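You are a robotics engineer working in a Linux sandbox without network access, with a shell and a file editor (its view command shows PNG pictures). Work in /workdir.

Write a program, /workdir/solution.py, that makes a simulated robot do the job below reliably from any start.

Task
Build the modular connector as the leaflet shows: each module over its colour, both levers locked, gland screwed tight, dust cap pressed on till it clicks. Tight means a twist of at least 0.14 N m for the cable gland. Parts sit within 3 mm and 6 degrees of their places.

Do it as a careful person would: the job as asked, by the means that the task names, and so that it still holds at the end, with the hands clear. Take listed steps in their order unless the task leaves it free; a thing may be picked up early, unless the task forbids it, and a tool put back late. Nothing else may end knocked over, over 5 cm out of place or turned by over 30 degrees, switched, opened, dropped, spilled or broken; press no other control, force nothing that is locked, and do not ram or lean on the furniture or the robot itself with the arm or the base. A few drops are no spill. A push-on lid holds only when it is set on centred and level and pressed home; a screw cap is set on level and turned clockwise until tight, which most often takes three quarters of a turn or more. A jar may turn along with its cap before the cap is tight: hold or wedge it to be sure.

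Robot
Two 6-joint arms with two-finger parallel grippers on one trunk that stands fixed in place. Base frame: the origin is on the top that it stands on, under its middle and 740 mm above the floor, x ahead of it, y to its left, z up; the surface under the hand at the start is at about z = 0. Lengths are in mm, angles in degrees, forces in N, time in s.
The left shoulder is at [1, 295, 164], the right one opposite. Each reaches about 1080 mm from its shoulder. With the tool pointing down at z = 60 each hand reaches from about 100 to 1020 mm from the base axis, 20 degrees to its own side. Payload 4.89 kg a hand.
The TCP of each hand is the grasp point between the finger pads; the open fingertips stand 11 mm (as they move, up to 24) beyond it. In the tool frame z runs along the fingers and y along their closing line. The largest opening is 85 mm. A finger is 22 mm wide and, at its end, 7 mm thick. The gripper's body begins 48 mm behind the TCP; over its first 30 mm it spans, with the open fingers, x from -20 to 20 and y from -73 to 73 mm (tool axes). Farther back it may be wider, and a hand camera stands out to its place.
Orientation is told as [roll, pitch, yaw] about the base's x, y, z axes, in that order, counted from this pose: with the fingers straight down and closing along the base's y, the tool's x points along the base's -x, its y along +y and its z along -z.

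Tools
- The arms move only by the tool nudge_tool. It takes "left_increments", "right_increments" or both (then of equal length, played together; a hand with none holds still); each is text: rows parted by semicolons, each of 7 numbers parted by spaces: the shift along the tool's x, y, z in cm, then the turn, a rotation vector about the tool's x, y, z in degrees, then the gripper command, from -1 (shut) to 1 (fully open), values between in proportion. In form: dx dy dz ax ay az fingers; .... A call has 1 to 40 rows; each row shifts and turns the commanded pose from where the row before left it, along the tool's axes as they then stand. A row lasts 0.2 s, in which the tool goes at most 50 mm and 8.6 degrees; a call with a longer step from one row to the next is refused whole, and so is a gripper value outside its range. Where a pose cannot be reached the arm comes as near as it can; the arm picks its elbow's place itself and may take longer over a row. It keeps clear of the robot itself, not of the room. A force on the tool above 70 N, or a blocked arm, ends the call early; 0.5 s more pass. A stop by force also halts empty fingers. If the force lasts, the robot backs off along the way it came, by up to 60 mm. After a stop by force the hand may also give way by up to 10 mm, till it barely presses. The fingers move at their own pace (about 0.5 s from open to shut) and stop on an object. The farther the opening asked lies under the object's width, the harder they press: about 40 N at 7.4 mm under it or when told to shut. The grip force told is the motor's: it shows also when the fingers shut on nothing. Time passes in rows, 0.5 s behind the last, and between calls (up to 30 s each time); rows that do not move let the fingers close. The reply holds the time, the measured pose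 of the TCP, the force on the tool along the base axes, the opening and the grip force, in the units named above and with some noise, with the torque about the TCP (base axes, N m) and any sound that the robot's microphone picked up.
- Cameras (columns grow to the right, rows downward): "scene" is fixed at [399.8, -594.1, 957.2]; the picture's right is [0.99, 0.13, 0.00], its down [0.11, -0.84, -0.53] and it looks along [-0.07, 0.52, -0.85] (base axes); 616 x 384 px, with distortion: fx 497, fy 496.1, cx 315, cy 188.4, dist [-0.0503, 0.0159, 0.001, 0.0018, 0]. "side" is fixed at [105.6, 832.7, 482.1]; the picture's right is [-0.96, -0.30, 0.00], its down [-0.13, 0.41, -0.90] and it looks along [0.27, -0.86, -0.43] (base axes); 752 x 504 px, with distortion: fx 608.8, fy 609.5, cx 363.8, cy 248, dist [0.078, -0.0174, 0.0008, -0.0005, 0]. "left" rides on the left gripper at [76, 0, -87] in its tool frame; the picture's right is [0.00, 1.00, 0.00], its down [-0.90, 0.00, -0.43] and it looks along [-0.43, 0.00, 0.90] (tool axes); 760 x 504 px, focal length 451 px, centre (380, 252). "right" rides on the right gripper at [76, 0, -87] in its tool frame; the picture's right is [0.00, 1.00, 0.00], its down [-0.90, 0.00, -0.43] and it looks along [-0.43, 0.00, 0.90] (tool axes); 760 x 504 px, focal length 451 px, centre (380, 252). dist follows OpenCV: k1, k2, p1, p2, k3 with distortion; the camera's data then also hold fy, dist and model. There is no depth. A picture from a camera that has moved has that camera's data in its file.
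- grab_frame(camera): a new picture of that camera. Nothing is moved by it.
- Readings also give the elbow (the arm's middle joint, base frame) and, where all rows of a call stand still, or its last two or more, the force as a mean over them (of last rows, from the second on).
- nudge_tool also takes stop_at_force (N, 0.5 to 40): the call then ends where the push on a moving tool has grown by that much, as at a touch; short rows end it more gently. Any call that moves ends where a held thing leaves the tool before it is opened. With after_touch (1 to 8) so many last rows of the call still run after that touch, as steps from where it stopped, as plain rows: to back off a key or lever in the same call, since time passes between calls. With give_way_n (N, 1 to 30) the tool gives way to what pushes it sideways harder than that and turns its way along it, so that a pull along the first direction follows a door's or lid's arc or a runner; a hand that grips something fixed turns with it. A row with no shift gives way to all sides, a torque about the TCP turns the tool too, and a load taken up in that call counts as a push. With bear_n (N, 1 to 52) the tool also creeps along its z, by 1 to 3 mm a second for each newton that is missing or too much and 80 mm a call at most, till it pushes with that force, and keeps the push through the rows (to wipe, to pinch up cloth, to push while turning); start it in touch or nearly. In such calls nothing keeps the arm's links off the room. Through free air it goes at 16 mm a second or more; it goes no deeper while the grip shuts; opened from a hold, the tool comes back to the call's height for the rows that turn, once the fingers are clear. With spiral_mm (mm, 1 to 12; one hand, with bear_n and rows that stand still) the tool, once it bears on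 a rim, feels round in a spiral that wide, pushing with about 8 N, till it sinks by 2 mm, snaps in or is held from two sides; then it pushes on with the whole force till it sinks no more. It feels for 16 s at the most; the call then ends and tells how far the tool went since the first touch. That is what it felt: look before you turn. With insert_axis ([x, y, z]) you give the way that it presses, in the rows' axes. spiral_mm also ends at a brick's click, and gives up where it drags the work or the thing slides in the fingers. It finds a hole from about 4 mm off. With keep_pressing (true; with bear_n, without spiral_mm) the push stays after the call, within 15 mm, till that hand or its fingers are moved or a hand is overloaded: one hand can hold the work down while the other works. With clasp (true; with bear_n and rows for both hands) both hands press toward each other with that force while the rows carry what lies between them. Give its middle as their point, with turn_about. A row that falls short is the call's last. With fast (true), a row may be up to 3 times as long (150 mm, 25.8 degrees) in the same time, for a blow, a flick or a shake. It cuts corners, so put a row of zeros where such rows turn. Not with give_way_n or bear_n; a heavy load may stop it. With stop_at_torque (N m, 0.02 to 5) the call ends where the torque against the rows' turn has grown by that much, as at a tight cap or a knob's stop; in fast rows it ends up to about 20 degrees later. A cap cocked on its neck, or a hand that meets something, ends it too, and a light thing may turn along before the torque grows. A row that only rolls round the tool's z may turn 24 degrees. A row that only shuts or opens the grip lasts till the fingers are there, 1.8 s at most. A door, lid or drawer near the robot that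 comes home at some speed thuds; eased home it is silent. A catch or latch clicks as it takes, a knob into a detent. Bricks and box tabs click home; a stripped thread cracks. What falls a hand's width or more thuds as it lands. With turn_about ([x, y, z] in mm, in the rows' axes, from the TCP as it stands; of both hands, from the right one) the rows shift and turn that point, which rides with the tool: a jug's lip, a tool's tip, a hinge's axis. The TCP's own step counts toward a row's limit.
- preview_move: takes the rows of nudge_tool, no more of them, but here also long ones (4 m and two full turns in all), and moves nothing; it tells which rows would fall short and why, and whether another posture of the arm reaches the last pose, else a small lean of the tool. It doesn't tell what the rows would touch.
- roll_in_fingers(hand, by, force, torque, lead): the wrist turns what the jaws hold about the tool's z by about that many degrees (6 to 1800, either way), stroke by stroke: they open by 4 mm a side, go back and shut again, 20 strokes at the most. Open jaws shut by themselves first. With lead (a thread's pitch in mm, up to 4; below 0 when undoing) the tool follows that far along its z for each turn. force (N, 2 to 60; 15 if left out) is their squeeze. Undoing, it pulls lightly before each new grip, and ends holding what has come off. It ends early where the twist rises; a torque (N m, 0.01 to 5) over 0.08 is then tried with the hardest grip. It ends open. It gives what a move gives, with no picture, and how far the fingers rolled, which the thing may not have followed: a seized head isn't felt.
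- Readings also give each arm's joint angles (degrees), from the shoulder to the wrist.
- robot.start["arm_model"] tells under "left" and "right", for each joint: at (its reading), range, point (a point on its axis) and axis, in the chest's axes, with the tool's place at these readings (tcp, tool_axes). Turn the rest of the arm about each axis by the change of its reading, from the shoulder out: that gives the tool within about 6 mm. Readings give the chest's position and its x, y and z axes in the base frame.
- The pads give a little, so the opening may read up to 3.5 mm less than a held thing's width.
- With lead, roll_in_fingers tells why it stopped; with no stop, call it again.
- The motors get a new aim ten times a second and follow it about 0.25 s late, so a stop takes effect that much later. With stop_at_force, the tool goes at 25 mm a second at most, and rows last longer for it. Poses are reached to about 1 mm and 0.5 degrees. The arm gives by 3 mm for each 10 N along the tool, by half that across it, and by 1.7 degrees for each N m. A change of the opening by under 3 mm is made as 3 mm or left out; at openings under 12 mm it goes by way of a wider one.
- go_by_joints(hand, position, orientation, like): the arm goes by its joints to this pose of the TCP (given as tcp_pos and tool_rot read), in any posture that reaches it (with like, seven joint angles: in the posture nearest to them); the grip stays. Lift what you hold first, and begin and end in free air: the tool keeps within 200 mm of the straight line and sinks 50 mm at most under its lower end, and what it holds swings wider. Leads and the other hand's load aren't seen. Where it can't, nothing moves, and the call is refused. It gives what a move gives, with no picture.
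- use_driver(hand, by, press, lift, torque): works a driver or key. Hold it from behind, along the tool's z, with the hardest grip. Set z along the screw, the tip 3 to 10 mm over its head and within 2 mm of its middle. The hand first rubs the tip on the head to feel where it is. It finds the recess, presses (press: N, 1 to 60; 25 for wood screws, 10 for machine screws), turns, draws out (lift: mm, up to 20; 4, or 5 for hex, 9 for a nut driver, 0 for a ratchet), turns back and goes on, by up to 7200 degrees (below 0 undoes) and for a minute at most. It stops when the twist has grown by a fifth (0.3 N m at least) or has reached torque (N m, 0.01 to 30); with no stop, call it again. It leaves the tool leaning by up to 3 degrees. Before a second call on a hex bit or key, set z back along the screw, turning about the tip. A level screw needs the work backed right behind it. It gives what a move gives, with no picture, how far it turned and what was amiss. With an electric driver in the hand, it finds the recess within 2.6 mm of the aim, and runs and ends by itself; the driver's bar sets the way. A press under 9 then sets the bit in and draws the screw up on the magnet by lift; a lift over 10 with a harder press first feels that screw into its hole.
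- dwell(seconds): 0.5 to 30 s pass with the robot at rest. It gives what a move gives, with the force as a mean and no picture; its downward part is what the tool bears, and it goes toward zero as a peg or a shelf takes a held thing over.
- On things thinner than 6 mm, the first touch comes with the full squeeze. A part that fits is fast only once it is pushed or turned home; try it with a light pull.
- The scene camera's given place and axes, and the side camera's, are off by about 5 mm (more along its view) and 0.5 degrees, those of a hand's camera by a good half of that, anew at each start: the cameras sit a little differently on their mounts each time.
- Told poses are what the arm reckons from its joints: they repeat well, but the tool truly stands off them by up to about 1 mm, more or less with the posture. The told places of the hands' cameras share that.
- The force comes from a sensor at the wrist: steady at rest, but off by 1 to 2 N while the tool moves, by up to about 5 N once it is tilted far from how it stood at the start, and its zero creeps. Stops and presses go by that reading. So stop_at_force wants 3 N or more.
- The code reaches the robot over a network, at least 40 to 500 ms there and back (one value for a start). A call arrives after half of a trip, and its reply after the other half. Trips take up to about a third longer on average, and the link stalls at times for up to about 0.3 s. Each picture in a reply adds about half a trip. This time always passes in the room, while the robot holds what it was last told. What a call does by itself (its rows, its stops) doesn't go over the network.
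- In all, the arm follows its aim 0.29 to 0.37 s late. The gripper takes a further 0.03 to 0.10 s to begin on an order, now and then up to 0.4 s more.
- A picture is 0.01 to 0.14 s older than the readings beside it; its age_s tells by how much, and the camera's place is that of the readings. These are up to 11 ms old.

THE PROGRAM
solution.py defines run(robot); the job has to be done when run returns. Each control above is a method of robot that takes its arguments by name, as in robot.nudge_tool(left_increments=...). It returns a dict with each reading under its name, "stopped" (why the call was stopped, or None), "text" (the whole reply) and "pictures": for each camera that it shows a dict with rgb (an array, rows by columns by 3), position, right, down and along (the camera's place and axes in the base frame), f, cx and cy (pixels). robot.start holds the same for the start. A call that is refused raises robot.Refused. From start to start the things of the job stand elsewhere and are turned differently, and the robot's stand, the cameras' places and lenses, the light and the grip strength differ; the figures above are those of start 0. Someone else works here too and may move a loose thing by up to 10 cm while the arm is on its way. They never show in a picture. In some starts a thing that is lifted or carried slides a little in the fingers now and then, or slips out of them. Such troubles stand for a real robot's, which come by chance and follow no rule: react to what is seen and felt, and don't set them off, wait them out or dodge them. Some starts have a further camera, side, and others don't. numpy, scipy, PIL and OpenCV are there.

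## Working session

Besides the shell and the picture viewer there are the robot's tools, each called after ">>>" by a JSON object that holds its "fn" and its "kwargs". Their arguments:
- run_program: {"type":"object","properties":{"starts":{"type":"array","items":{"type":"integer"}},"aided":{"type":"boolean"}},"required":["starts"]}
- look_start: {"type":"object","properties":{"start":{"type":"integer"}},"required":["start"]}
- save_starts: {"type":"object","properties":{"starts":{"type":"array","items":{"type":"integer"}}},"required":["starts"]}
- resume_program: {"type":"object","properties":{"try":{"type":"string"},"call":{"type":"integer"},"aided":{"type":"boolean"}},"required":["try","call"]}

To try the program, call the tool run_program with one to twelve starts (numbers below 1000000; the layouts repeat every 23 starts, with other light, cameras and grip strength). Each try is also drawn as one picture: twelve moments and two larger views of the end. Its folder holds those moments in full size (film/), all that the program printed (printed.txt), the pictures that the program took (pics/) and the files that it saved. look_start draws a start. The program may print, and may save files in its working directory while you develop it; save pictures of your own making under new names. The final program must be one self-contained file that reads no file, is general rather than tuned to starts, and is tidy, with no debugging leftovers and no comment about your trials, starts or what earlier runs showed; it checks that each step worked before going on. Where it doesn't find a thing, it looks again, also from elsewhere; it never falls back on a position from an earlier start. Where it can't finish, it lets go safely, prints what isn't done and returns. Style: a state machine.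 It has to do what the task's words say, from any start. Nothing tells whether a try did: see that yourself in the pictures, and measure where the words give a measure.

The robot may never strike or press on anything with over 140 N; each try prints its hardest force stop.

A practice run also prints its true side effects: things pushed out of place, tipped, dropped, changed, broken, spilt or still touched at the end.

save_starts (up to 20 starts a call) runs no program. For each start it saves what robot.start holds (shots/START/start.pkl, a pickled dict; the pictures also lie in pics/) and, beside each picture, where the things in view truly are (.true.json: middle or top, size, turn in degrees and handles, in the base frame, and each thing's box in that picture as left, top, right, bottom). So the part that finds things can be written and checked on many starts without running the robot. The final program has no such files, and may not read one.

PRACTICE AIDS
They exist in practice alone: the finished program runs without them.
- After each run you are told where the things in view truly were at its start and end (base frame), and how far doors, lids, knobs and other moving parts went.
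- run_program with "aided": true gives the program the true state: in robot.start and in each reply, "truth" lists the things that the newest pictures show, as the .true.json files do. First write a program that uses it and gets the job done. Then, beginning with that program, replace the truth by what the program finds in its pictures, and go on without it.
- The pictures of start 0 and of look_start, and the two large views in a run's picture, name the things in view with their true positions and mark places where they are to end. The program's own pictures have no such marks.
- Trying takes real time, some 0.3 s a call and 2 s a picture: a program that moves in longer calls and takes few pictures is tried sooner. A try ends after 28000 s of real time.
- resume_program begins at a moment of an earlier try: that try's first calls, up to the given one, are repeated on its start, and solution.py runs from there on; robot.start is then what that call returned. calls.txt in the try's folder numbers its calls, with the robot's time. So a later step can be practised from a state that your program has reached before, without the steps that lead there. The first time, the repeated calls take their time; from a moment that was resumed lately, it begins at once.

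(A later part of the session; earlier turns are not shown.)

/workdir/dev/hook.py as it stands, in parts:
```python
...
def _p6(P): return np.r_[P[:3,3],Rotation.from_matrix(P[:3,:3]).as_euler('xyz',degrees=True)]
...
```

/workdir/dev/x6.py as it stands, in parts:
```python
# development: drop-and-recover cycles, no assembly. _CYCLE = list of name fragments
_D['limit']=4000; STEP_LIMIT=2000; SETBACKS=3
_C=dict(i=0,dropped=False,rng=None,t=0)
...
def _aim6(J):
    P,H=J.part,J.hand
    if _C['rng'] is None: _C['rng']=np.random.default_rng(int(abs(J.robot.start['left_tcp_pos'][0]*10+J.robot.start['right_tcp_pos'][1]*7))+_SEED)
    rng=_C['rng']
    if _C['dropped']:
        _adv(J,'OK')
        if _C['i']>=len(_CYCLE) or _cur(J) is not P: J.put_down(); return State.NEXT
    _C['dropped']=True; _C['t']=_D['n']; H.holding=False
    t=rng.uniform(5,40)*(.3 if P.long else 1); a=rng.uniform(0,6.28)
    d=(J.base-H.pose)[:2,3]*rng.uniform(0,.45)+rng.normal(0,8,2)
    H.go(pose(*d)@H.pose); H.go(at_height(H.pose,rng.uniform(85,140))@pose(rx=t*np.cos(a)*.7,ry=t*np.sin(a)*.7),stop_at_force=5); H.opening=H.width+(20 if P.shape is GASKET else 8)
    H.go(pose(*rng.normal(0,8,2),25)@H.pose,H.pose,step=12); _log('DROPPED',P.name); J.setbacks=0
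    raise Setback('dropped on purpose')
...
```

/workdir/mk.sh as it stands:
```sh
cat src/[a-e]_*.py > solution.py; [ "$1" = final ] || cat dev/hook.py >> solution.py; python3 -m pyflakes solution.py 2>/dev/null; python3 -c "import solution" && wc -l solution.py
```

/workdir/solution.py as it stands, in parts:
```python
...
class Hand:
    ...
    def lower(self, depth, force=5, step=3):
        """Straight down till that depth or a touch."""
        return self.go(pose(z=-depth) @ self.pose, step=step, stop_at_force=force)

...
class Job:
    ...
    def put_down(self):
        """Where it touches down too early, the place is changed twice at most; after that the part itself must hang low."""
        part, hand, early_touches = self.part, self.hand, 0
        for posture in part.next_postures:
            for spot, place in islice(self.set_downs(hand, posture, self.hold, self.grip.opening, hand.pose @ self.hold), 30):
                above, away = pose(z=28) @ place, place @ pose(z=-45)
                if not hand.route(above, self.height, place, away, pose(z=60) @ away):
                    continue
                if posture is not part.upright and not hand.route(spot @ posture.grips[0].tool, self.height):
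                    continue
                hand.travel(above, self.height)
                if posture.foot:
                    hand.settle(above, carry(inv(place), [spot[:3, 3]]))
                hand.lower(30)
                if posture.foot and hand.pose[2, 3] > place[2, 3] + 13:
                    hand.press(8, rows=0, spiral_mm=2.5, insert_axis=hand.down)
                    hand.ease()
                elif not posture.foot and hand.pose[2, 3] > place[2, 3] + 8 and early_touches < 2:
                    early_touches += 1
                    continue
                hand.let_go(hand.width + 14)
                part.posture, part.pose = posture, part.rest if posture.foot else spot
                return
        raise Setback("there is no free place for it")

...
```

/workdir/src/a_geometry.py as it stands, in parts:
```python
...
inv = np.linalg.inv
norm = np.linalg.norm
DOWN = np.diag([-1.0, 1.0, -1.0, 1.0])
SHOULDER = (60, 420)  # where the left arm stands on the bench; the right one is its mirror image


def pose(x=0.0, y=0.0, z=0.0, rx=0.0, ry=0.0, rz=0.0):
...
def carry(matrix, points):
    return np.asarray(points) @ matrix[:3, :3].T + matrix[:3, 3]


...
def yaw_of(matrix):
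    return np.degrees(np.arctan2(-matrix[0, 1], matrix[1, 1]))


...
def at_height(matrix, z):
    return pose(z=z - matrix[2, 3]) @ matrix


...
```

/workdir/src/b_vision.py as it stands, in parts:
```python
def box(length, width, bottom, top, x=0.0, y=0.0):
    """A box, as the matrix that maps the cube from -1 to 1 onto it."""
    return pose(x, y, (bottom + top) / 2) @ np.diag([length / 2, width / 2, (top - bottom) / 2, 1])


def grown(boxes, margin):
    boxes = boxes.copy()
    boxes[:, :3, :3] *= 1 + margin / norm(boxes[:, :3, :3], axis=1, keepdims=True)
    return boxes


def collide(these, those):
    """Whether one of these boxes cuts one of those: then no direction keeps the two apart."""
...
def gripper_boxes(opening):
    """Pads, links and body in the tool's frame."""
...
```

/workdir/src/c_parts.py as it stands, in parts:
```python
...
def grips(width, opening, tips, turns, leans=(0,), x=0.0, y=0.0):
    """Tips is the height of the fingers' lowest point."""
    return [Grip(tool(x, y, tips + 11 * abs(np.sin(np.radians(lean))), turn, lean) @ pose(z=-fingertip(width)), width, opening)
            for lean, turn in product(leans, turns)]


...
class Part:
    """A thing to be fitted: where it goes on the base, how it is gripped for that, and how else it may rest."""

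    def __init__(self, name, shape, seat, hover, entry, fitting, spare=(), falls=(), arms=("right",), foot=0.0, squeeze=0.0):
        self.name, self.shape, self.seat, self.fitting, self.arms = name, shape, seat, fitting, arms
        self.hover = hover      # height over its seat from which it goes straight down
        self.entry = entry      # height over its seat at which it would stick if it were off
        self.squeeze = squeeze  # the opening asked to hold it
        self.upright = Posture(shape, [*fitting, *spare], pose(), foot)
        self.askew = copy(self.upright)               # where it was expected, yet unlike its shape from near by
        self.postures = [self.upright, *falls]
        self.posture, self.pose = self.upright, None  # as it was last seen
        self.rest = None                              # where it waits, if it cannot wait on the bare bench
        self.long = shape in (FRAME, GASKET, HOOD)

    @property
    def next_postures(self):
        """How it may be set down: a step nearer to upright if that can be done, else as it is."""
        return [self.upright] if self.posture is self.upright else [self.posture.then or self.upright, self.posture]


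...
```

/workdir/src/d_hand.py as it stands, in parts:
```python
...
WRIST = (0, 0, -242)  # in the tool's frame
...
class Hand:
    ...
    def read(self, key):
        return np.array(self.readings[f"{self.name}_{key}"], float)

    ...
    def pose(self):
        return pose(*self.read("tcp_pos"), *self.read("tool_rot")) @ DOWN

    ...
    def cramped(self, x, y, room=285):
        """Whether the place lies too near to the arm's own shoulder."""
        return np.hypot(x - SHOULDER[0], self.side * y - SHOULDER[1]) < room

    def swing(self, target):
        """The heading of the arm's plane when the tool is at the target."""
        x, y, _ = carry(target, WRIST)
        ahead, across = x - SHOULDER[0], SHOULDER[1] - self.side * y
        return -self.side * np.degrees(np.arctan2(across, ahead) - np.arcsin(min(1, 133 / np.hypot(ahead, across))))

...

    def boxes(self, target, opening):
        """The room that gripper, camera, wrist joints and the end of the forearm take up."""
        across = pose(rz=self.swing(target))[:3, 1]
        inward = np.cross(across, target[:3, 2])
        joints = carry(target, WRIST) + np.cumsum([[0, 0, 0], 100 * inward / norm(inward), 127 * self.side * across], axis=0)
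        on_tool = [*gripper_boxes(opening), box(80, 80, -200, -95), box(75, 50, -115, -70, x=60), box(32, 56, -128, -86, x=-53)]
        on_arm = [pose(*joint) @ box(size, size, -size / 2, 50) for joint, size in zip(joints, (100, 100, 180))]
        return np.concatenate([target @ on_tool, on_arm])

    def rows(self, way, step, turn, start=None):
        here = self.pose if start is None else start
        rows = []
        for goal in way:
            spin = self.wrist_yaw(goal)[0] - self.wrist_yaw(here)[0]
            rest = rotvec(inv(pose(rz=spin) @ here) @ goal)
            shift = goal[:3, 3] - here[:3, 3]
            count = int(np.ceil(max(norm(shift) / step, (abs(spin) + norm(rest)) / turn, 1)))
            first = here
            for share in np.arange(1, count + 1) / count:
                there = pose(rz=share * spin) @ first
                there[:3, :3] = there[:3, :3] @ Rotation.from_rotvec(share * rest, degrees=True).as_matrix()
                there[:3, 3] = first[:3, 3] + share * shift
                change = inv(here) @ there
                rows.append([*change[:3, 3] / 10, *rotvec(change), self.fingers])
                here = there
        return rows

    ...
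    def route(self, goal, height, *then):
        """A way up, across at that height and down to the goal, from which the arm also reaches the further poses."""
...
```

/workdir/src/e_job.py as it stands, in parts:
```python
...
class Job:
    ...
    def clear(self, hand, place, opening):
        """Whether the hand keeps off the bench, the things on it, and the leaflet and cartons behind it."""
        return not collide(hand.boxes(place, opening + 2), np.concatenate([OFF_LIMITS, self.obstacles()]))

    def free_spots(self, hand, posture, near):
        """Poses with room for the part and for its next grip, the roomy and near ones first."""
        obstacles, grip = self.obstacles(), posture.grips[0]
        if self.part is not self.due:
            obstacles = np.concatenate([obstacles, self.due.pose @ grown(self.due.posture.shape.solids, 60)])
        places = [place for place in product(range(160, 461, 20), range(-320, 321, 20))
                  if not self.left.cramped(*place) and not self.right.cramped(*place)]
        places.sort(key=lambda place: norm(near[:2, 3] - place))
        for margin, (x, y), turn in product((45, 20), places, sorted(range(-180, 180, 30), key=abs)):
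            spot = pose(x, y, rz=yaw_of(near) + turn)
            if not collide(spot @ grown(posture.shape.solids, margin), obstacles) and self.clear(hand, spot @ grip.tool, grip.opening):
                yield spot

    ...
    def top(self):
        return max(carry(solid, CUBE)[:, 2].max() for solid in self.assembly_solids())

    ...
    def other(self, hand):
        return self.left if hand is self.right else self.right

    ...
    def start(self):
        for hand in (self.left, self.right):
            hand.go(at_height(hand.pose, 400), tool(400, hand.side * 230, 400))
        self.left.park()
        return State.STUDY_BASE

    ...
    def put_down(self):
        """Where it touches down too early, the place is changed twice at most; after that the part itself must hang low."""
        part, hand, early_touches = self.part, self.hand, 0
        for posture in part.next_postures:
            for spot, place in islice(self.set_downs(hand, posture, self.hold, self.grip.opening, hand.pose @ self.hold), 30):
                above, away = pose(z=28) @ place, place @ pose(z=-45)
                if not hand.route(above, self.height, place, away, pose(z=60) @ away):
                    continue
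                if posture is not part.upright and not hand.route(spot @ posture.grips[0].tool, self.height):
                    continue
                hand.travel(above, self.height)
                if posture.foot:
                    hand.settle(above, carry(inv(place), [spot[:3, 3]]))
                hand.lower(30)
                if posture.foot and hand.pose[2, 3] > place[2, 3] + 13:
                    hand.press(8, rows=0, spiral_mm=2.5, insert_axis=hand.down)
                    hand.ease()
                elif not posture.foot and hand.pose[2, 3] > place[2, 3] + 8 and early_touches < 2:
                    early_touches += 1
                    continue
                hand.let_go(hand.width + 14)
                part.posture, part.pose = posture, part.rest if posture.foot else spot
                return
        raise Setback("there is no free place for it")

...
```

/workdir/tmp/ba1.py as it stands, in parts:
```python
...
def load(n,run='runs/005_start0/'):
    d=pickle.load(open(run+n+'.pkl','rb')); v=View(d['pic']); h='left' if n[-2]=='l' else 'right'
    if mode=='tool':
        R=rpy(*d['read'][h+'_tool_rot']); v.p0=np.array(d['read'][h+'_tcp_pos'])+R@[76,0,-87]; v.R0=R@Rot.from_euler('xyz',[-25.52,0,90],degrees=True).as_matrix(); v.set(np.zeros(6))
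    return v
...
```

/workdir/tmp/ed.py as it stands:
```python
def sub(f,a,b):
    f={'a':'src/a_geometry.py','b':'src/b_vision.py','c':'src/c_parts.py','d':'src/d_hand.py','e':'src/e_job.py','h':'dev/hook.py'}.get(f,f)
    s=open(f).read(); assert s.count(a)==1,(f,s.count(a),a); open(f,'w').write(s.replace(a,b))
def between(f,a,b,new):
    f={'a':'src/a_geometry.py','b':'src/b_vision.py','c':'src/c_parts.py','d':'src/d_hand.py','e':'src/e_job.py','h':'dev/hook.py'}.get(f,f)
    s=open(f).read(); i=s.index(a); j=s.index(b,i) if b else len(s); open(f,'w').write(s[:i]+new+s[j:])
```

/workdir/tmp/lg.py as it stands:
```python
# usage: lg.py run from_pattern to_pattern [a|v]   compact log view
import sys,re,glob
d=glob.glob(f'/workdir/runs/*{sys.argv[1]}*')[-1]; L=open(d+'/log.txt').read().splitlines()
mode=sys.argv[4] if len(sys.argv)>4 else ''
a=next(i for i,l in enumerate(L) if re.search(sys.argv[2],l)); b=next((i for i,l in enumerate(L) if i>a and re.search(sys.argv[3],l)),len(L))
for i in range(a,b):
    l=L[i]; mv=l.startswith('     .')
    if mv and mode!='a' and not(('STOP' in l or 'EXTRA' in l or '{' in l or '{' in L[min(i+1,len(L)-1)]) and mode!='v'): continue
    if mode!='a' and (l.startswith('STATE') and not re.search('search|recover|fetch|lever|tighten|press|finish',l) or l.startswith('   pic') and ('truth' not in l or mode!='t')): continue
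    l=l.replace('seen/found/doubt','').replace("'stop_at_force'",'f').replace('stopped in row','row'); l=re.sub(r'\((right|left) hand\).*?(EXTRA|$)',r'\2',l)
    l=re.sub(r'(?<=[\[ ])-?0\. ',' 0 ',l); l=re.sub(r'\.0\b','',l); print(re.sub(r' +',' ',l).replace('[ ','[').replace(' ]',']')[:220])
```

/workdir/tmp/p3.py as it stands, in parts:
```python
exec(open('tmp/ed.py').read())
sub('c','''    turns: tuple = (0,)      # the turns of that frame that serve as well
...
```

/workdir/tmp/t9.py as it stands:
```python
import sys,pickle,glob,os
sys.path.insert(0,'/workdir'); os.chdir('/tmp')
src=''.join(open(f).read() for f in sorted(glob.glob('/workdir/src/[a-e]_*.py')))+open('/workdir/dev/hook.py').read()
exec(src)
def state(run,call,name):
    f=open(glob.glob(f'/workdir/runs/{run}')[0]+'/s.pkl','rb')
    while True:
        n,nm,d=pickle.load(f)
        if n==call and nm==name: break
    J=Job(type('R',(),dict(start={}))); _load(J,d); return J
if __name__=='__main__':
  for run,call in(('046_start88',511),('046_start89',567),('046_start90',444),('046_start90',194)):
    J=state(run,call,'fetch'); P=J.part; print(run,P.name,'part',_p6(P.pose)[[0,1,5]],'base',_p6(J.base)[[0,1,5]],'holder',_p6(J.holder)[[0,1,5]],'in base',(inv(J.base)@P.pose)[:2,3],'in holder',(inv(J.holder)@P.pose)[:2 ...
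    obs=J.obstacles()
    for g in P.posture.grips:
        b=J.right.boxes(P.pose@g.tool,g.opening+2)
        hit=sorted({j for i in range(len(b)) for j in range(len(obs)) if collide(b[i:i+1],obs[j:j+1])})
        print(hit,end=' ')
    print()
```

```bash
cd /workdir && python3 tmp/lg.py 050_start201 'STATE fetch:hood call 871' 'STATE insert:hood' a | grep -v "pic \|genexpr\|sight_" | cut -c1-130 | awk 'NR>7' | grep -v "w 85\|w 66\|w 68" | head -50; python3 - <<'E'
import pickle
s=pickle.load(open('/workdir/shots/0/start.pkl','rb')); import pprint; pprint.pprint(s['arm_model']['right'],width=200,compact=True)
E
```

```text
 . 880 835.2 r [458.2,214.8,51.9] [0,-35.3,73.6] [0.4,-3.4,-1.5] T 0.09 w 50 35.6 
 . 881 837.5 r [458.4,215.2,220.6] [0,-35.1,73.5] [0.3,-2.9,-5.2] T 0.04 w 50 35.5 
 . 1019 874.9 r [458.6,213.6,80] [-0.1,-35.2,73.6] [0,-2.7,-4.6] T 0.03 w 50 36.1 
 . 1020 878 r [458.8,215.1,51.8] [0,-35.3,73.6] [0.4,-2.8,-4.2] T 0.07 w 50 35.5 {f: 5} STOP row 10 
 . 1021 879.5 r [458.4,214.5,52.1] [0,-35.3,73.6] [0.2,-2.6,-1.8] T 0.04 w 64.4 0.1 
 . 1022 881.2 r [451.1,189.9,88.1] [0,-35.3,73.5] [0.1,-2.3,-2.6] T 0.02 w 64.4 0.1 
STATE next:hood call 1022 t 881.2
STATE locate:hood call 1022 t 881.2
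STATE search:hood call 1022 t 881.2
 traces [(0.92, 2, [460, 221, -106]), (0.4, 2, [459, 216, -106]), (0.38, 2, [462, 228, -106])]
STATE fetch:hood call 1034 t 894.8
 . 1040 913.9 r [458.4,215.2,52.8] [-0.3,-35.4,73.6] [0.1,-3.9,-0.1] T 0.04 w 50 35.5 
 . 1041 916.1 r [458.7,215.1,217.9] [-0.3,-35.3,73.6] [0.2,-3,-2.3] T 0.04 w 0 27.4 STOP row 7 EXTRA {'heard': 'thud'}
SETBACK fetch:hood Setback('it slipped out of the fingers')
STATE recover:hood call 1041 t 916.1
 . 1042 917.6 r [458.7,215.2,218.2] [-0.3,-35.3,73.6] [-0.1,-3,-2.3] T 0.02 w 12 0.1 
 . 1043 919.1 r [453.8,198.8,242.3] [-0.3,-35.3,73.6] [0.7,-2.8,-2.6] T 0.08 w 12 0 
 . 1044 920.2 r [453.8,199,242.3] [-0.3,-35.3,73.6] [0.8,-2.6,-2.8] T 0.08 w 12 0.1 
STATE find_base:hood call 1044 t 920.2
 . 1045 921.3 r [454,198.7,250.1] [-0.3,-35.3,73.6] [0,-2.5,-2.3] T 0.01 w 12 0.1 
 . 1048 926.3 r [419.6,-250.2,269.7] [0,20,0] [-0.5,0.9,-0.2] T 0.01 w 12 0.1 
 . 1052 929.1 r [290.1,-249.6,270.1] [0,19.9,0] [0,0.9,0] T 0.01 w 12 0 
 . 1056 932.5 r [289.7,0.3,270] [-0.1,20,0.1] [-0.4,0.3,0.1] T -0.01 w 12 0.1 
 . 1060 935.4 r [420.3,-1.2,270] [0,20,0.1] [-1.3,0.1,0.4] T -0.04 w 12 0.1 
 . 1064 938.8 r [420.3,251.3,270.1] [-0.1,20.3,-0.4] [-0.4,0.3,0.1] T -0.02 w 12 0.1 
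 . 1068 941.6 r [290.6,249.5,270] [0.2,19.7,0.2] [0.2,0.4,0] T -0.01 w 12 0.1 
 find [(0.64, [247, -62, -120]), (0.07, [404, 230, -112])]
STATE next:hood call 1069 t 941.6
STATE locate:hood call 1069 t 941.6
STATE search:hood call 1069 t 941.6
 . 1072 949.5 r [419.5,-250,269.3] [0.2,20.1,0] [-0.6,0.9,0.1] T 0.01 w 12 0.1 
 . 1076 952.4 r [290.3,-250.1,270.3] [-0.3,20.2,-0.1] [0,1,-0.1] T 0.01 w 12 0.1 
 . 1080 955.8 r [290.2,0.6,270.4] [-0.1,20,0.1] [-0.1,0.1,0.1] T -0.02 w 12 0.1 
 . 1084 958.6 r [420.1,-0.4,270.5] [0,20.1,0.1] [-0.9,0.4,-0.1] T 0 w 12 0 
 . 1088 962 r [419.8,250,269.8] [0.2,19.8,-0.3] [-0.5,-0.4,0.5] T -0.06 w 12 0.1 
 . 1092 964.8 r [290.4,249.7,270.6] [0.2,19.9,0.2] [-0.3,0.2,0.4] T -0.02 w 12 0.1 
 traces [(0.54, 1, [412, 232, -111]), (0.5, 1, [413, 231, -111]), (0.3, 1, [403, 204, 67])]
 traces [(0.54, 1, [414, 231, -112]), (0.39, 1, [414, 234, -112]), (0.39, 1, [412, 229, -112])]
 traces [(0.57, 1, [413, 231, -112]), (0.48, 1, [413, 231, -112]), (0.38, 1, [411, 228, -113])]
 traces [(0.5, 1, [414, 231, -112]), (0.39, 1, [412, 229, -112]), (0.28, 1, [415, 235, -112])]
 traces [(0.52, 1, [413, 231, -112]), (0.32, 1, [415, 237, -112]), (0.29, 1, [421, 252, 67])]
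 traces [(0.33, 1, [567, 126, -79]), (0.29, 1, [565, 136, -79]), (0.28, 1, [567, 119, -79])]
 traces [(0.68, 1, [413, 231, -113]), (0.57, 1, [413, 231, -113]), (0.53, 1, [413, 231, -113])]
 traces [(0.59, 1, [414, 231, -112]), (0.39, 1, [412, 229, -112]), (0.34, 1, [415, 235, -112])]
STATE fetch:hood call 1205 t 1159.7
 . 1208 1172.8 r [411.1,226,176.5] [0.2,-34.9,67.8] [0.3,-2.9,-1.4] T 0.1 w 74.3 0.1 
 . 1209 1174.5 r [411.6,225.5,82.6] [0,-35.2,67.5] [0.3,-3.1,-1.6] T 0.09 w 74.3 0.2 
 . 1210 1176.9 r [411.6,225.8,46.9] [-0.1,-35.2,67.7] [0.3,-2.5,-1.7] T 0.08 w 74.3 0.1 {f: 8} 
 . 1211 1178.6 r [411.7,225.6,47.2] [-0.1,-35.2,67.7] [-0.2,-3.6,-0.9] T 0.04 w 57.3 35.6 
 . 1212 1180.9 r [411.7,226.2,219.6] [-0.1,-35.1,67.6] [-0.2,-3,-5.6] T 0.04 w 57.3 35.7 
{'at': [-23.61, -4.87, 0.0, 101.51, 96.59, 90.01, -23.54],
 'axis': [[0.0, 0.0, 1.0], [0.4005, 0.9163, 0.0], [0.0, 0.0, 0.0], [0.4005, 0.9163, 0.0], [-0.4005, -0.9163, 0.0], [-0.9163, 0.4005, 0.0008], [-0.0008, 0.0001, -1.0]],
 'point': [[60.0, -420.0, 0.0], [115.3, -293.6, 0.0], [115.3, -293.6, 0.0], [29.7, -399.1, 423.5], [386.5, -555.1, 378.2], [437.4, -438.7, 378.2], [528.9, -478.8, 278.1]],
 'range': [[-170.0, 170.0], [-95.0, 112.0], [0.0, 0.0], [2.0, 164.0], [-66.0, 273.0], [-170.0, 170.0], [-175.0, 175.0]],
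 'slides': [False, False, False, False, False, False, False],
 'tcp': [528.8, -478.7, 136.1],
 'tool_axes': [[-1.0, 0.0013, 0.0008], [0.0013, 1.0, 0.0001], [-0.0008, 0.0001, -1.0]]}
```

```bash
cd /workdir && python3 tmp/lg.py 050_start201 'STATE fetch:hood call 1205' 'STATE grasp:hood' a | grep -v "pic \|genexpr\|sight_" | cut -c1-130 | awk 'NR>6' | head -30; cat > tmp/p4.py <<'E'
exec(open('tmp/ed.py').read())
between('d','    def boxes(','    def rows(','''    def joints(self, target):
        """Where the two wrist joints and the end of the forearm are."""
        across = pose(rz=self.swing(target))[:3, 1]
        inward = np.cross(across, target[:3, 2])
        return carry(target, WRIST) + np.cumsum([[0, 0, 0], 100 * inward / norm(inward), 127 * self.side * across], axis=0)

    def at_ease(self, *targets):
        """Whether the arm gets to these poses neither stretched out nor cramped."""
        shoulder = SHOULDER[0], self.side * SHOULDER[1], SHOULDER_HEIGHT
        return all(norm(forearm - shoulder) < 790 and not self.cramped(*wrist[:2], 265) for wrist, _, forearm in map(self.joints, targets))

    def boxes(self, target, opening):
        """The room that gripper, camera, wrist joints and the end of the forearm take up."""
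        on_tool = [*gripper_boxes(opening), box(80, 80, -200, -95), box(75, 50, -115, -70, x=60), box(32, 56, -128, -86, x=-53)]
        on_arm = [pose(*joint) @ box(size, size, -size / 2, 50) for joint, size in zip(self.joints(target), (100, 100, 180))]
        return np.concatenate([target @ on_tool, on_arm])

''')
sub('a','''mirror image
''','''mirror image
SHOULDER_HEIGHT = 164
''')
between('e','    def free_spots(','    @property\n    def top(','''    def handy(self, hand, place, opening):
        """Whether the hand can come to that place and leave it with room to spare."""
        return hand.at_ease(place, at_height(place, self.height)) and all(
            self.clear(hand, place @ pose(z=-back), opening) for back in (0, 25, 45))

    def free_spots(self, hand, posture, near):
        """Poses with room for the part and for its next grip, the roomy and near ones first."""
        part, obstacles, grip = self.part, self.obstacles(), posture.grips[0]
        if part is not self.due:
            obstacles = np.concatenate([obstacles, self.due.pose @ grown(self.due.posture.shape.solids, 60)])
        places = [place for place in product(range(160, 461, 20), range(-320, 321, 20))
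                  if not self.left.cramped(*place) and not self.right.cramped(*place)]
        places.sort(key=lambda place: norm(near[:2, 3] - place))
        taker = self.other(hand) if posture is part.upright and hand.name not in part.arms else hand
        for margin, (x, y), turn in product((45, 20), places, sorted(range(-180, 180, 30), key=abs)):
            spot = pose(x, y, rz=yaw_of(near) + turn)
            if not collide(spot @ grown(posture.shape.solids, margin), obstacles) and self.handy(taker, spot @ grip.tool, grip.opening):
                yield spot

    def set_downs(self, hand, posture, hold, opening, near):
        """Ways to set the part down in that posture: its pose then, and the tool's."""
        part = self.part
        held = posture.own @ inv(part.posture.own) @ inv(hold)
        if held[2, 2] > -0.2 or posture.foot and part.rest is None:
            return
        if posture.foot:
            places = (part.rest @ pose(rz=turn) for turn in range(0, 360, 15 if part.shape.round else 180))
        else:
            places = self.free_spots(hand, posture, near)
        for spot in places:
            if self.handy(hand, pose(z=10 if posture.foot else 0) @ spot @ held, opening):
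                yield spot, spot @ held

''')
sub('e','''                if posture is not part.upright and not hand.route(spot @ posture.grips[0].tool, self.height):
                    continue
''','')
E
python3 tmp/p4.py; cat > tmp/t10.py <<'E'
__name__='x'; exec(open('/workdir/tmp/t9.py').read())
import time
J=state('050_start201',387,'fetch'); P=J.part; H=J.right
print('stretch',norm(H.joints(pose(379.6,190.6,42.8,-.5,59.6,89.9)@DOWN)[2]-(60,-420,164)))
g=P.posture.grips[0]; t0=time.time()
for s,p in islice(J.set_downs(H,P.posture.then,inv(g.tool),g.opening,P.pose),4): print(_p6(s)[[0,1,5]],_p6(p@inv(DOWN)))
print(time.time()-t0)
E
python3 tmp/t10.py
```

```text
 . 1236 1195.8 r [432.5,220.8,106.9] [-0.5,55,-112.7] [0.2,-4.8,2.1] T 0.29 w 56.4 34.9 
 . 1237 1197.2 r [432.5,220.8,106.9] [-0.5,55,-112.6] [1.1,-4.3,-3.3] T 0.3 w 56.4 35.5 {f: 5} STOP row 3 
 . 1247 1201.8 r [432.1,201.4,107.1] [0.1,55,-112.5] [0,-6.2,1.5] T 0.24 w 56.4 34.8 
 . 1248 1203.1 r [432.2,201.4,107] [-0.1,55,-112.6] [0.3,-5.4,-3.5] T 0.22 w 56.4 35.3 {f: 5} STOP row 3 
 . 1252 1206.8 r [422.8,240.3,107.1] [0.2,55,-82.5] [-0.8,-4.3,2] T -0.16 w 56.4 35.5 
 . 1253 1208 r [422.9,240.6,107.3] [0,54.6,-82.7] [-1,-3.3,-2.4] T -0.15 w 56.4 35.3 {f: 5} STOP row 2 
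 . 1254 1209.5 r [422,240.7,107.2] [-0.5,54.3,-83.1] [-0.3,-4.2,-1.6] T -0.13 w 70.8 0.1 
 . 1255 1211.2 r [426.7,204.7,132.7] [-0.5,54.3,-83.1] [0,-3.4,-2.2] T -0.1 w 70.8 0 
STATE next:hood call 1255 t 1211.2
STATE locate:hood call 1255 t 1211.2
STATE fetch:hood call 1255 t 1211.2
 . 1258 1218.2 r [395.5,256.3,218.5] [0.3,-60.2,7.3] [3.1,-5.2,-1.2] T 0.66 w 67.6 0 
 . 1259 1220 r [396,256.4,113.8] [0.1,-60.2,7.6] [3,-5,-1.4] T 0.64 w 67.6 0.1 
 . 1260 1221.3 r [395.9,256.7,114] [-0.3,-59.9,7.7] [2.6,-5.4,-1] T 0.67 w 67.6 0 
 . 1261 1223.6 r [396.1,256.7,78.4] [-0.3,-59.9,7.7] [3.2,-5.6,-1.4] T 0.7 w 67.6 0 {f: 8} 
 . 1262 1225.8 r [396.1,256.7,78.7] [0.1,-59.9,7.4] [3.3,-5.7,-1.2] T 0.64 w 52.4 35.2 
 . 1263 1227.9 r [396.1,257.2,220.1] [-0.3,-59.9,7.7] [3.2,-5.1,-5] T 0.64 w 52.4 35.4 
 . 1266 1232.5 r [427.5,261.2,81.2] [0,29.9,7.8] [-0.9,0.7,-2.4] T 0.05 w 51.9 35.5 
 . 1267 1235.1 r [427.7,261,61.8] [0,29.9,7.8] [0,0.7,-1.7] T 0.03 w 51.9 35.4 {f: 5} STOP row 9 
 . 1270 1238.9 r [427.9,257.2,80.6] [-0.2,30.3,-22.8] [-1.3,0.1,-2.8] T -0.05 w 51.9 35 
 . 1271 1241.5 r [428.5,257,61.6] [-0.3,30.2,-22.8] [-1,-0.1,-2.8] T -0.05 w 51.9 35.6 {f: 5} STOP row 9 
 . 1278 1246.3 r [424.3,253.6,81.3] [0,30.1,-52.5] [-0.8,-1.2,-3.6] T -0.13 w 51.9 34.6 
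 . 1279 1248.9 r [424,253.4,61.4] [0,30.1,-52.6] [-0.7,-1.1,-3.1] T -0.11 w 51.9 34.8 {f: 5} STOP row 9 
 . 1280 1250.4 r [424,253.5,61.4] [0,30.1,-52.5] [-0.8,-1.3,-0.4] T -0.13 w 66.4 0.1 
 . 1281 1251.9 r [438.5,235.8,100.3] [0,30.1,-52.5] [-0.8,-0.7,-1.2] T -0.12 w 66.4 0.1 
STATE next:hood call 1281 t 1251.9
STATE locate:hood call 1281 t 1251.9
stretch 816.8065567942411
[400.   160.   133.54] [416.51 142.63  77.16  -0.    55.   -46.46]
[440.   120.   -76.46] [434.39 143.3   77.16  -0.    55.   103.54]
[400.   140.   133.54] [416.51 122.63  77.16  -0.    55.   -46.46]
[460.   100.   -76.46] [454.39 123.3   77.16  -0.    55.   103.54]
1.4832279682159424
```

```bash
cd /workdir && python3 tmp/lg.py 050_start201 'STATE search:hood call 1069' 'STATE aim:hood' t | grep "pic\|traces\|STATE" | cut -c1-110 | awk '{k=$6$7$8$9$11; if($1!="pic"||k!=l)print; if($1=="pic")l=k}' | head -24; python3 tmp/lg.py 050_start201 'STATE fetch:hood call 1205' 'STATE grasp:hood' a | sed -n 6,9p | cut -c1-130
```

```text
STATE search:hood call 1069 t 941.6
 pic 28 call 1073 truth [413, 232, 27] -112 tilt 95 in tool [-77.2 481.2 231.5]
 traces [(0.54, 1, [412, 232, -111]), (0.5, 1, [413, 231, -111]), (0.3, 1, [403, 204, 67])]
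 traces [(0.54, 1, [414, 231, -112]), (0.39, 1, [414, 234, -112]), (0.39, 1, [412, 229, -112])]
 traces [(0.57, 1, [413, 231, -112]), (0.48, 1, [413, 231, -112]), (0.38, 1, [411, 228, -113])]
 traces [(0.5, 1, [414, 231, -112]), (0.39, 1, [412, 229, -112]), (0.28, 1, [415, 235, -112])]
 traces [(0.52, 1, [413, 231, -112]), (0.32, 1, [415, 237, -112]), (0.29, 1, [421, 252, 67])]
 traces [(0.33, 1, [567, 126, -79]), (0.29, 1, [565, 136, -79]), (0.28, 1, [567, 119, -79])]
 traces [(0.68, 1, [413, 231, -113]), (0.57, 1, [413, 231, -113]), (0.53, 1, [413, 231, -113])]
 traces [(0.59, 1, [414, 231, -112]), (0.39, 1, [412, 229, -112]), (0.34, 1, [415, 235, -112])]
STATE fetch:hood call 1205 t 1159.7
STATE fetch:hood call 1255 t 1211.2
 pic 61 call 1285 truth [415, 257, 29] -52 tilt 0 in tool [0.2 -5.6 161.5]
STATE search:hood call 1285 t 1254.7
 traces [(0.93, 0, [415, 257, 128]), (0.34, 0, [417, 254, 128]), (0.34, 1, [418, 259, 128])]
 . 1212 1180.9 r [411.7,226.2,219.6] [-0.1,-35.1,67.6] [-0.2,-3,-5.6] T 0.04 w 57.3 35.7 
 . 1236 1195.8 r [432.5,220.8,106.9] [-0.5,55,-112.7] [0.2,-4.8,2.1] T 0.29 w 56.4 34.9 
 . 1237 1197.2 r [432.5,220.8,106.9] [-0.5,55,-112.6] [1.1,-4.3,-3.3] T 0.3 w 56.4 35.5 {f: 5} STOP row 3 
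 . 1247 1201.8 r [432.1,201.4,107.1] [0.1,55,-112.5] [0,-6.2,1.5] T 0.24 w 56.4 34.8 
```

```bash
cd /workdir && python3 - <<'E'
exec(open('tmp/ed.py').read())
sub('e','''                above, away = pose(z=28) @ place, place @ pose(z=-45)
''','''                height = 28 if posture.foot else 50
                above, away = pose(z=height) @ place, place @ pose(z=-45)
''')
sub('e','''                hand.lower(30)
''','''                hand.lower(height + 4)
''')
s=open('dev/x6.py').read()
s=s.replace("t=rng.uniform(5,40)*(.3 if P.long else 1); a=rng.uniform(0,6.28)","t=rng.uniform(5,40); a=rng.uniform(0,6.28)\n    if P.long: t=rng.uniform(45,80); a=rng.choice([0,3.14])+rng.normal(0,.15)")
s=s.replace("rng.uniform(85,140))@","rng.uniform(85,140)+30*P.long)@").replace("rng.uniform(0,.45)","rng.uniform(0,.45-.25*P.long)")
s=s.replace("_D['limit']=4000","_D['limit']=1500")
open('dev/x6.py','w').write(s)
E
sh mk.sh; (echo "_CYCLE=('frame','frame','hood','hood','hood');_SEED=3"; cat dev/x6.py) >> solution.py
```

```text
1744 solution.py
```

>>> {"fn": "run_program", "kwargs": {"starts": [102,103,104,105,106,107], "aided": true}}

```text
start 102: the program ran to its end; ended at 763 s after 515 calls; force stops 0; side effects: none; picture: runs/051_start102/film.png
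truly, at the start (base frame, mm): base housing middle [273.0, -26.0, 17.0], turned -68.0 degrees; module frame middle [264.0, 258.0, 13.0], turned -73.0 degrees; guide pin middle [375.0, -60.0, 29.0], turned -90.0 degrees; guide bush middle [375.0, -100.0, 25.0], turned -90.0 degrees; power module middle [383.0, -150.0, 18.0], turned -73.0 degrees; pin module middle [178.0, -136.0, 18.0], turned -119.0 degrees; air module middle [467.0, -294.0, 18.0], turned -77.0 degrees; signal module middle [402.0, -301.0, 18.0], turned -100.0 degrees; control module middle [243.0, -205.0, 18.0], turned -99.0 degrees; earth module middle [321.0, -303.0, 18.0], turned -121.0 degrees; profile gasket middle [218.0, 115.0, 11.0], turned 1.0 degrees; connector hood middle [370.0, 248.0, 29.0], turned -105.0 degrees; cable gland middle [327.0, 371.0, 23.0], turned -118.0 degrees; dust cap middle [432.0, -58.0, 7.0], turned -108.0 degrees; leaflet middle [633.0, -22.0, 133.0], turned -89.0 degrees; parts carton middle [695.0, -420.0, 75.0], turned -92.0 degrees
truly, at the end (base frame, mm): base housing middle [273.0, -26.0, 17.0], turned -68.0 degrees; module frame middle [420.0, 60.0, 13.0], turned -8.0 degrees; guide pin middle [375.0, -60.0, 29.0], turned -90.0 degrees; guide bush middle [375.0, -100.0, 25.0], turned -90.0 degrees; power module middle [383.0, -150.0, 18.0], turned -73.0 degrees; pin module middle [178.0, -136.0, 18.0], turned -119.0 degrees; air module middle [467.0, -294.0, 18.0], turned -77.0 degrees; signal module middle [402.0, -301.0, 18.0], turned -100.0 degrees; control module middle [243.0, -205.0, 18.0], turned -99.0 degrees; earth module middle [321.0, -303.0, 18.0], turned -121.0 degrees; profile gasket middle [218.0, 115.0, 11.0], turned 1.0 degrees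; connector hood middle [440.0, 280.0, 29.0], turned 99.0 degrees; cable gland middle [327.0, 371.0, 23.0], turned -118.0 degrees; dust cap middle [432.0, -58.0, 7.0], turned -108.0 degrees; right locking lever middle [304.0, -105.0, 16.0], turned to -0.0 degrees (shut 0.0, open 52.0); leaflet middle [633.0, -22.0, 133.0], turned -89.0 degrees
truly, parts that move: right locking lever turns from 0 (shut) to 52 (open) degrees: -0 at the start, -0 to -0 on the way, -0 at the end; left locking lever turns from 0 (shut) to 52 (open) degrees: -0 at the start, -0 to -0 on the way, -0 at the end
The connector is built.

start 103: the program ran to its end; ended at 514 s after 407 calls; force stops 0; side effects: none; picture: runs/051_start103/film.png
truly, at the start (base frame, mm): base housing middle [289.0, -88.0, 17.0], turned -77.0 degrees; module frame middle [334.0, 244.0, 13.0], turned -107.0 degrees; guide pin middle [375.0, -60.0, 29.0], turned -90.0 degrees; guide bush middle [375.0, -100.0, 25.0], turned -90.0 degrees; power module middle [491.0, -104.0, 18.0], turned -104.0 degrees; pin module middle [339.0, -207.0, 18.0], turned -105.0 degrees; air module middle [432.0, -223.0, 18.0], turned -73.0 degrees; signal module middle [198.0, -218.0, 18.0], turned -56.0 degrees; control module middle [386.0, -270.0, 18.0], turned -124.0 degrees; earth module middle [260.0, -235.0, 18.0], turned -73.0 degrees; profile gasket middle [323.0, 91.0, 11.0], turned 7.0 degrees; connector hood middle [437.0, 280.0, 29.0], turned -100.0 degrees; cable gland middle [212.0, 332.0, 23.0], turned -59.0 degrees; dust cap middle [440.0, -43.0, 7.0], turned -92.0 degrees; parts carton middle [695.0, -420.0, 75.0], turned -92.0 degrees; leaflet middle [665.0, -9.0, 133.0],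 turned -85.0 degrees
truly, at the end (base frame, mm): base housing middle [289.0, -88.0, 17.0], turned -77.0 degrees; module frame middle [281.0, 200.0, 16.0], turned -158.0 degrees; guide pin middle [375.0, -60.0, 29.0], turned -90.0 degrees; guide bush middle [375.0, -100.0, 25.0], turned -90.0 degrees; power module middle [491.0, -104.0, 18.0], turned -104.0 degrees; pin module middle [339.0, -207.0, 18.0], turned -105.0 degrees; air module middle [432.0, -223.0, 18.0], turned -73.0 degrees; signal module middle [198.0, -218.0, 18.0], turned -56.0 degrees; control module middle [386.0, -270.0, 18.0], turned -124.0 degrees; earth module middle [260.0, -235.0, 18.0], turned -73.0 degrees; profile gasket middle [251.0, 177.0, 25.0], turned -52.0 degrees; connector hood middle [530.0, 269.0, 29.0], turned -101.0 degrees; cable gland middle [212.0, 332.0, 23.0], turned -59.0 degrees; dust cap middle [440.0, -43.0, 7.0], turned -92.0 degrees; right locking lever middle [308.0, -171.0, 16.0], turned to -0.0 degrees (shut 0.0, open 52.0); left locking lever middle [270.0, -5.0, 16.0], turned to -0.0 degrees (shut 0.0, open 52.0)
truly, parts that move: right locking lever turns from 0 (shut) to 52 (open) degrees: -0 at the start, -0 to -0 on the way, -0 at the end; left locking lever turns from 0 (shut) to 52 (open) degrees: -0 at the start, -0 to -0 on the way, -0 at the end
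The connector is built.

start 104: the program ran to its end; ended at 1741 s after 1248 calls; force stops 0; side effects: none; picture: runs/051_start104/film.png
truly, at the start (base frame, mm): base housing middle [263.0, -78.0, 17.0], turned -88.0 degrees; module frame middle [278.0, 228.0, 13.0], turned -84.0 degrees; guide pin middle [375.0, -60.0, 29.0], turned -90.0 degrees; guide bush middle [375.0, -100.0, 25.0], turned -90.0 degrees; power module middle [356.0, -201.0, 18.0], turned -81.0 degrees; pin module middle [170.0, -195.0, 18.0], turned -105.0 degrees; air module middle [424.0, -188.0, 18.0], turned -82.0 degrees; signal module middle [360.0, -330.0, 18.0], turned -74.0 degrees; control module middle [432.0, -129.0, 18.0], turned -78.0 degrees; earth module middle [281.0, -303.0, 18.0], turned -104.0 degrees; profile gasket middle [263.0, 104.0, 11.0], turned 6.0 degrees; connector hood middle [438.0, 264.0, 29.0], turned -73.0 degrees; cable gland middle [229.0, 415.0, 23.0], turned -86.0 degrees; dust cap middle [387.0, 2.0, 7.0], turned -94.0 degrees; leaflet middle [649.0, 54.0, 133.0], turned -90.0 degrees; parts carton middle [695.0, -420.0, 75.0], turned -92.0 degrees
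truly, at the end (base frame, mm): base housing middle [262.0, -79.0, 17.0], turned -87.0 degrees; module frame middle [171.0, 90.0, 27.0], turned -71.0 degrees; guide pin middle [375.0, -60.0, 29.0], turned -90.0 degrees; guide bush middle [375.0, -100.0, 25.0], turned -90.0 degrees; power module middle [356.0, -201.0, 18.0], turned -81.0 degrees; pin module middle [170.0, -195.0, 18.0], turned -105.0 degrees; air module middle [424.0, -188.0, 18.0], turned -82.0 degrees; signal module middle [360.0, -330.0, 18.0], turned -74.0 degrees; control module middle [432.0, -129.0, 18.0], turned -78.0 degrees; earth module middle [281.0, -303.0, 18.0], turned -104.0 degrees; profile gasket middle [194.0, 86.0, 11.0], turned -58.0 degrees; connector hood middle [460.0, 81.0, 29.0], turned 108.0 degrees; cable gland middle [229.0, 415.0, 23.0], turned -86.0 degrees; dust cap middle [388.0, -4.0, 7.0], turned -94.0 degrees; right locking lever middle [267.0, -164.0, 16.0], turned to -0.0 degrees (shut 0.0, open 52.0); left locking lever middle [258.0, 7.0, 16.0], turned to -0.0 degrees (shut 0.0, open 52.0)
truly, parts that move: right locking lever turns from 0 (shut) to 52 (open) degrees: -0 at the start, -0 to -0 on the way, -0 at the end; left locking lever turns from 0 (shut) to 52 (open) degrees: -0 at the start, -0 to -0 on the way, -0 at the end
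The connector is built.

start 105: the program ran to its end; ended at 741 s after 477 calls; force stops 0; side effects: none; picture: runs/051_start105/film.png
truly, at the start (base frame, mm): base housing middle [288.0, -58.0, 17.0], turned -73.0 degrees; module frame middle [244.0, 239.0, 13.0], turned -102.0 degrees; guide pin middle [375.0, -60.0, 29.0], turned -90.0 degrees; guide bush middle [375.0, -100.0, 25.0], turned -90.0 degrees; power module middle [364.0, -209.0, 18.0], turned -60.0 degrees; pin module middle [174.0, -179.0, 18.0], turned -109.0 degrees; air module middle [453.0, -216.0, 18.0], turned -127.0 degrees; signal module middle [367.0, -322.0, 18.0], turned -84.0 degrees; control module middle [285.0, -211.0, 18.0], turned -129.0 degrees; earth module middle [337.0, -275.0, 18.0], turned -101.0 degrees; profile gasket middle [314.0, 110.0, 11.0], turned 0.0 degrees; connector hood middle [400.0, 264.0, 29.0], turned -81.0 degrees; cable gland middle [248.0, 359.0, 23.0], turned -79.0 degrees; dust cap middle [417.0, 14.0, 7.0], turned -103.0 degrees; leaflet middle [639.0, 34.0, 133.0], turned -104.0 degrees; parts carton middle [695.0, -420.0, 75.0], turned -92.0 degrees
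truly, at the end (base frame, mm): 
truly, parts that move: right locking lever turns from 0 (shut) to 52 (open) degrees: -0 at the start, -0 to -0 on the way, -0 at the end; left locking lever turns from 0 (shut) to 52 (open) degrees: -0 at the start, -0 to -0 on the way, -0 at the end
The connector is built.

start 106: the program ran to its end; ended at 1194 s after 844 calls; force stops 0; side effects: none; picture: runs/051_start106/film.png
truly, at the start (base frame, mm): base housing middle [247.0, -42.0, 17.0], turned -108.0 degrees; module frame middle [219.0, 299.0, 13.0], turned -84.0 degrees; guide pin middle [375.0, -60.0, 29.0], turned -90.0 degrees; guide bush middle [375.0, -100.0, 25.0], turned -90.0 degrees; power module middle [391.0, -217.0, 18.0], turned -109.0 degrees; pin module middle [278.0, -181.0, 18.0], turned -70.0 degrees; air module middle [470.0, -216.0, 18.0], turned -54.0 degrees; signal module middle [226.0, -297.0, 18.0], turned -117.0 degrees; control module middle [245.0, -244.0, 18.0], turned -54.0 degrees; earth module middle [301.0, -292.0, 18.0], turned -124.0 degrees; profile gasket middle [238.0, 133.0, 11.0], turned 21.0 degrees; connector hood middle [430.0, 269.0, 29.0], turned -91.0 degrees; cable gland middle [378.0, 388.0, 23.0], turned -115.0 degrees; dust cap middle [327.0, 10.0, 7.0], turned -105.0 degrees; parts carton middle [695.0, -420.0, 75.0], turned -92.0 degrees; leaflet middle [664.0, 18.0, 133.0], turned -99.0 degrees
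truly, at the end (base frame, mm): base housing middle [244.0, -44.0, 17.0], turned -106.0 degrees; module frame middle [193.0, 196.0, 16.0], turned -107.0 degrees; guide pin middle [375.0, -60.0, 29.0], turned -90.0 degrees; guide bush middle [375.0, -100.0, 25.0], turned -90.0 degrees; power module middle [391.0, -217.0, 18.0], turned -109.0 degrees; pin module middle [278.0, -181.0, 18.0], turned -70.0 degrees; air module middle [470.0, -216.0, 18.0], turned -54.0 degrees; signal module middle [226.0, -297.0, 18.0], turned -117.0 degrees; control module middle [245.0, -244.0, 18.0], turned -54.0 degrees; earth module middle [301.0, -292.0, 18.0], turned -124.0 degrees; profile gasket middle [208.0, 173.0, 18.0], turned 38.0 degrees; connector hood middle [340.0, 261.0, 29.0], turned -31.0 degrees; cable gland middle [378.0, 388.0, 23.0], turned -115.0 degrees; dust cap middle [327.0, 10.0, 7.0], turned -105.0 degrees; right locking lever middle [220.0, -126.0, 16.0], turned to -0.0 degrees (shut 0.0, open 52.0); left locking lever middle [268.0, 37.0, 16.0], turned to 0.0 degrees (shut 0.0, open 52.0)
truly, parts that move: right locking lever turns from 0 (shut) to 52 (open) degrees: -0 at the start, -0 to -0 on the way, -0 at the end; left locking lever turns from 0 (shut) to 52 (open) degrees: -0 at the start, -0 to -0 on the way, 0 at the end
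The connector is built.

start 107: the program ran to its end; ended at 1078 s after 798 calls; force stops 0; side effects: none; picture: runs/051_start107/film.png
truly, at the start (base frame, mm): base housing middle [281.0, -22.0, 17.0], turned -90.0 degrees; module frame middle [316.0, 265.0, 13.0], turned -111.0 degrees; guide pin middle [375.0, -60.0, 29.0], turned -90.0 degrees; guide bush middle [375.0, -100.0, 25.0], turned -90.0 degrees; power module middle [467.0, -118.0, 18.0], turned -116.0 degrees; pin module middle [328.0, -163.0, 18.0], turned -79.0 degrees; air module middle [478.0, -193.0, 18.0], turned -74.0 degrees; signal module middle [345.0, -316.0, 18.0], turned -53.0 degrees; control module middle [349.0, -223.0, 18.0], turned -101.0 degrees; earth module middle [244.0, -165.0, 18.0], turned -113.0 degrees; profile gasket middle [224.0, 136.0, 11.0], turned 15.0 degrees; connector hood middle [450.0, 262.0, 29.0], turned -98.0 degrees; cable gland middle [323.0, 419.0, 23.0], turned -81.0 degrees; dust cap middle [372.0, 77.0, 7.0], turned -81.0 degrees; leaflet middle [652.0, 33.0, 133.0], turned -101.0 degrees; parts carton middle [695.0, -420.0, 75.0], turned -92.0 degrees
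truly, at the end (base frame, mm): 
truly, parts that move: right locking lever turns from 0 (shut) to 52 (open) degrees: -0 at the start, -0 to -0 on the way, -0 at the end; left locking lever turns from 0 (shut) to 52 (open) degrees: -0 at the start, -0 to -0 on the way, -0 at the end
The connector is built.
```

```bash
cd /workdir; python3 tmp/rc2.py 051 | cut -c1-520
```

```text
== 051_start102
 module frame T[194,308,21] -48t90 0.88p1[194,308,-48]#25 Fmod@107 Fmod@121 => OK
 module frame T[419,56,13] -8t0 0.87p0[419,56,-8]#37 => OK
 hood T[388,184,29] -147t180 0.96p2[388,184,-148]#52 Fhoo@260 Fhoo@273 => OK
 hood T[512,334,27] -34t95 0.72p1[512,333,146]#64 Fhoo@359 Fhoo@416 => OK
 hood T[436,285,29] 99t0 0.89p0[436,285,-81]#82 => OK
== 051_start103
 module frame T[337,228,13] -120t0 0.79p0[337,228,-120]#25 => OK
 module frame T[310,186,13] -98t0 0.87p0[311,186,-98]#37 => OK T[530,269,29] -101t0 0.77p0[530,268,-101]#45 Fhoo@200 !no hand can get at it') 0.87p0[529,269,-101]#54 Fhoo@259 !no hand can get at it') 0.9p0[530,269,-101]#69 Fhoo@343 !no hand can get at it') 0.89p0[529,269,-101]#78 Fhoo@402 !no hand can get at it') => no hand can get at it
== 051_start104
 module frame T[248,190,13] -35t180 0.8p0[249,190,-35]#25 => OK
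 module frame T[193,91,27] -64t0 0.23p0[571,-94,-90]#55 !it is nowhere to be seen') 0.26p1[272,87,-2]#100 !it is nowhere to be seen') 0.22p1[254,87,-2]#136 !it is nowhere to be seen') => FAILED it is nowhere to be seen
 hood T[310,132,29] -41t180 0.36p2[315,127,-41]#169 Fhoo@718 !no hand can get at it') 0.35p2[581,184,-90]#211 Fhoo@892 Fhoo@909 => OK
 hood T[321,66,35] -13t158 0.28p1[584,213,90]#253 Fhoo@1110 Fhoo@1124 => OK
 hood T[337,57,27] -103t95 0.57p1[335,57,77]#265 Fhoo@1200 Fhoo@1213 => OK
== 051_start105
 module frame 0.94p0[308,219,-87]#25 => OK
 module frame T[330,220,13] -91t180 0.95p0[331,220,-91]#37 Fmod@162 Fhoo@162 => OK
 hood 0.87p2[127,-18,-44]#54 Fhoo@251 Fhoo@265 !the right arm was stopped on  => OK
 hood 0.92p0[204,-104,-101]#72 => OK
 hood 0.7p1[214,-133,-38]#84 Fhoo@422 Fhoo@440 => OK
== 051_start106 !it slipped out of the fingers T[223,299,13] -93t0 0.95p0[223,299,-93]#25 T[210,236,13] -93t0 0.9p0[209,237,-93]#30
 module frame T[210,195,17] -100t4 0.61p0[209,196,-100]#42 !the fingers met something on  0.57p0[209,196,-100]#59 0.62p0[209,196,-100]#64 Fmod@270 !the fingers met something on  T[209,195,17] -100t4 0.6p0[209,196,-100]#73 Fmod@315 !the fingers met something on  => FAILED the fingers met something on their way down
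 hood T[356,174,27] -77t95 0.62p1[355,174,103]#87 Fhoo@385 Fhoo@400 => OK
 hood T[373,96,29] 119t180 0.91p2[373,96,-61]#99 Fhoo@467 Fhoo@480 => OK
 hood T[294,99,31] -168t105 0.44p1[295,94,-167]#132 Fhoo@633 !it slipped out of the fingers T[300,182,35] -151t167 0.5p2[297,187,-151]#165 Fhoo@781 Fhoo@796 => OK
== 051_start107
 module frame T[262,268,21] -159t90 0.8p1[262,268,-159]#25 Fmod@107 Fmod@121 Fmod@203 !it slipped out of the fingers T[299,258,66] -131t90 0.88p2[300,258,-39]#46 Fmod@324 Fmod@369 => OK
 module frame 0.92p0[326,347,-131]#58 => OK
 hood 0.61p1[419,287,79]#73 Fhoo@519 Fhoo@553 => OK
 hood 0.86p2[533,288,-76]#85 Fhoo@648 !no hand can get at it') 0.86p2[533,288,-76]#100 Fhoo@733 !no hand can get at it') 0.86p2[533,289,-76]#109 Fhoo@793 !no hand can get at it') => no hand can get at it
```

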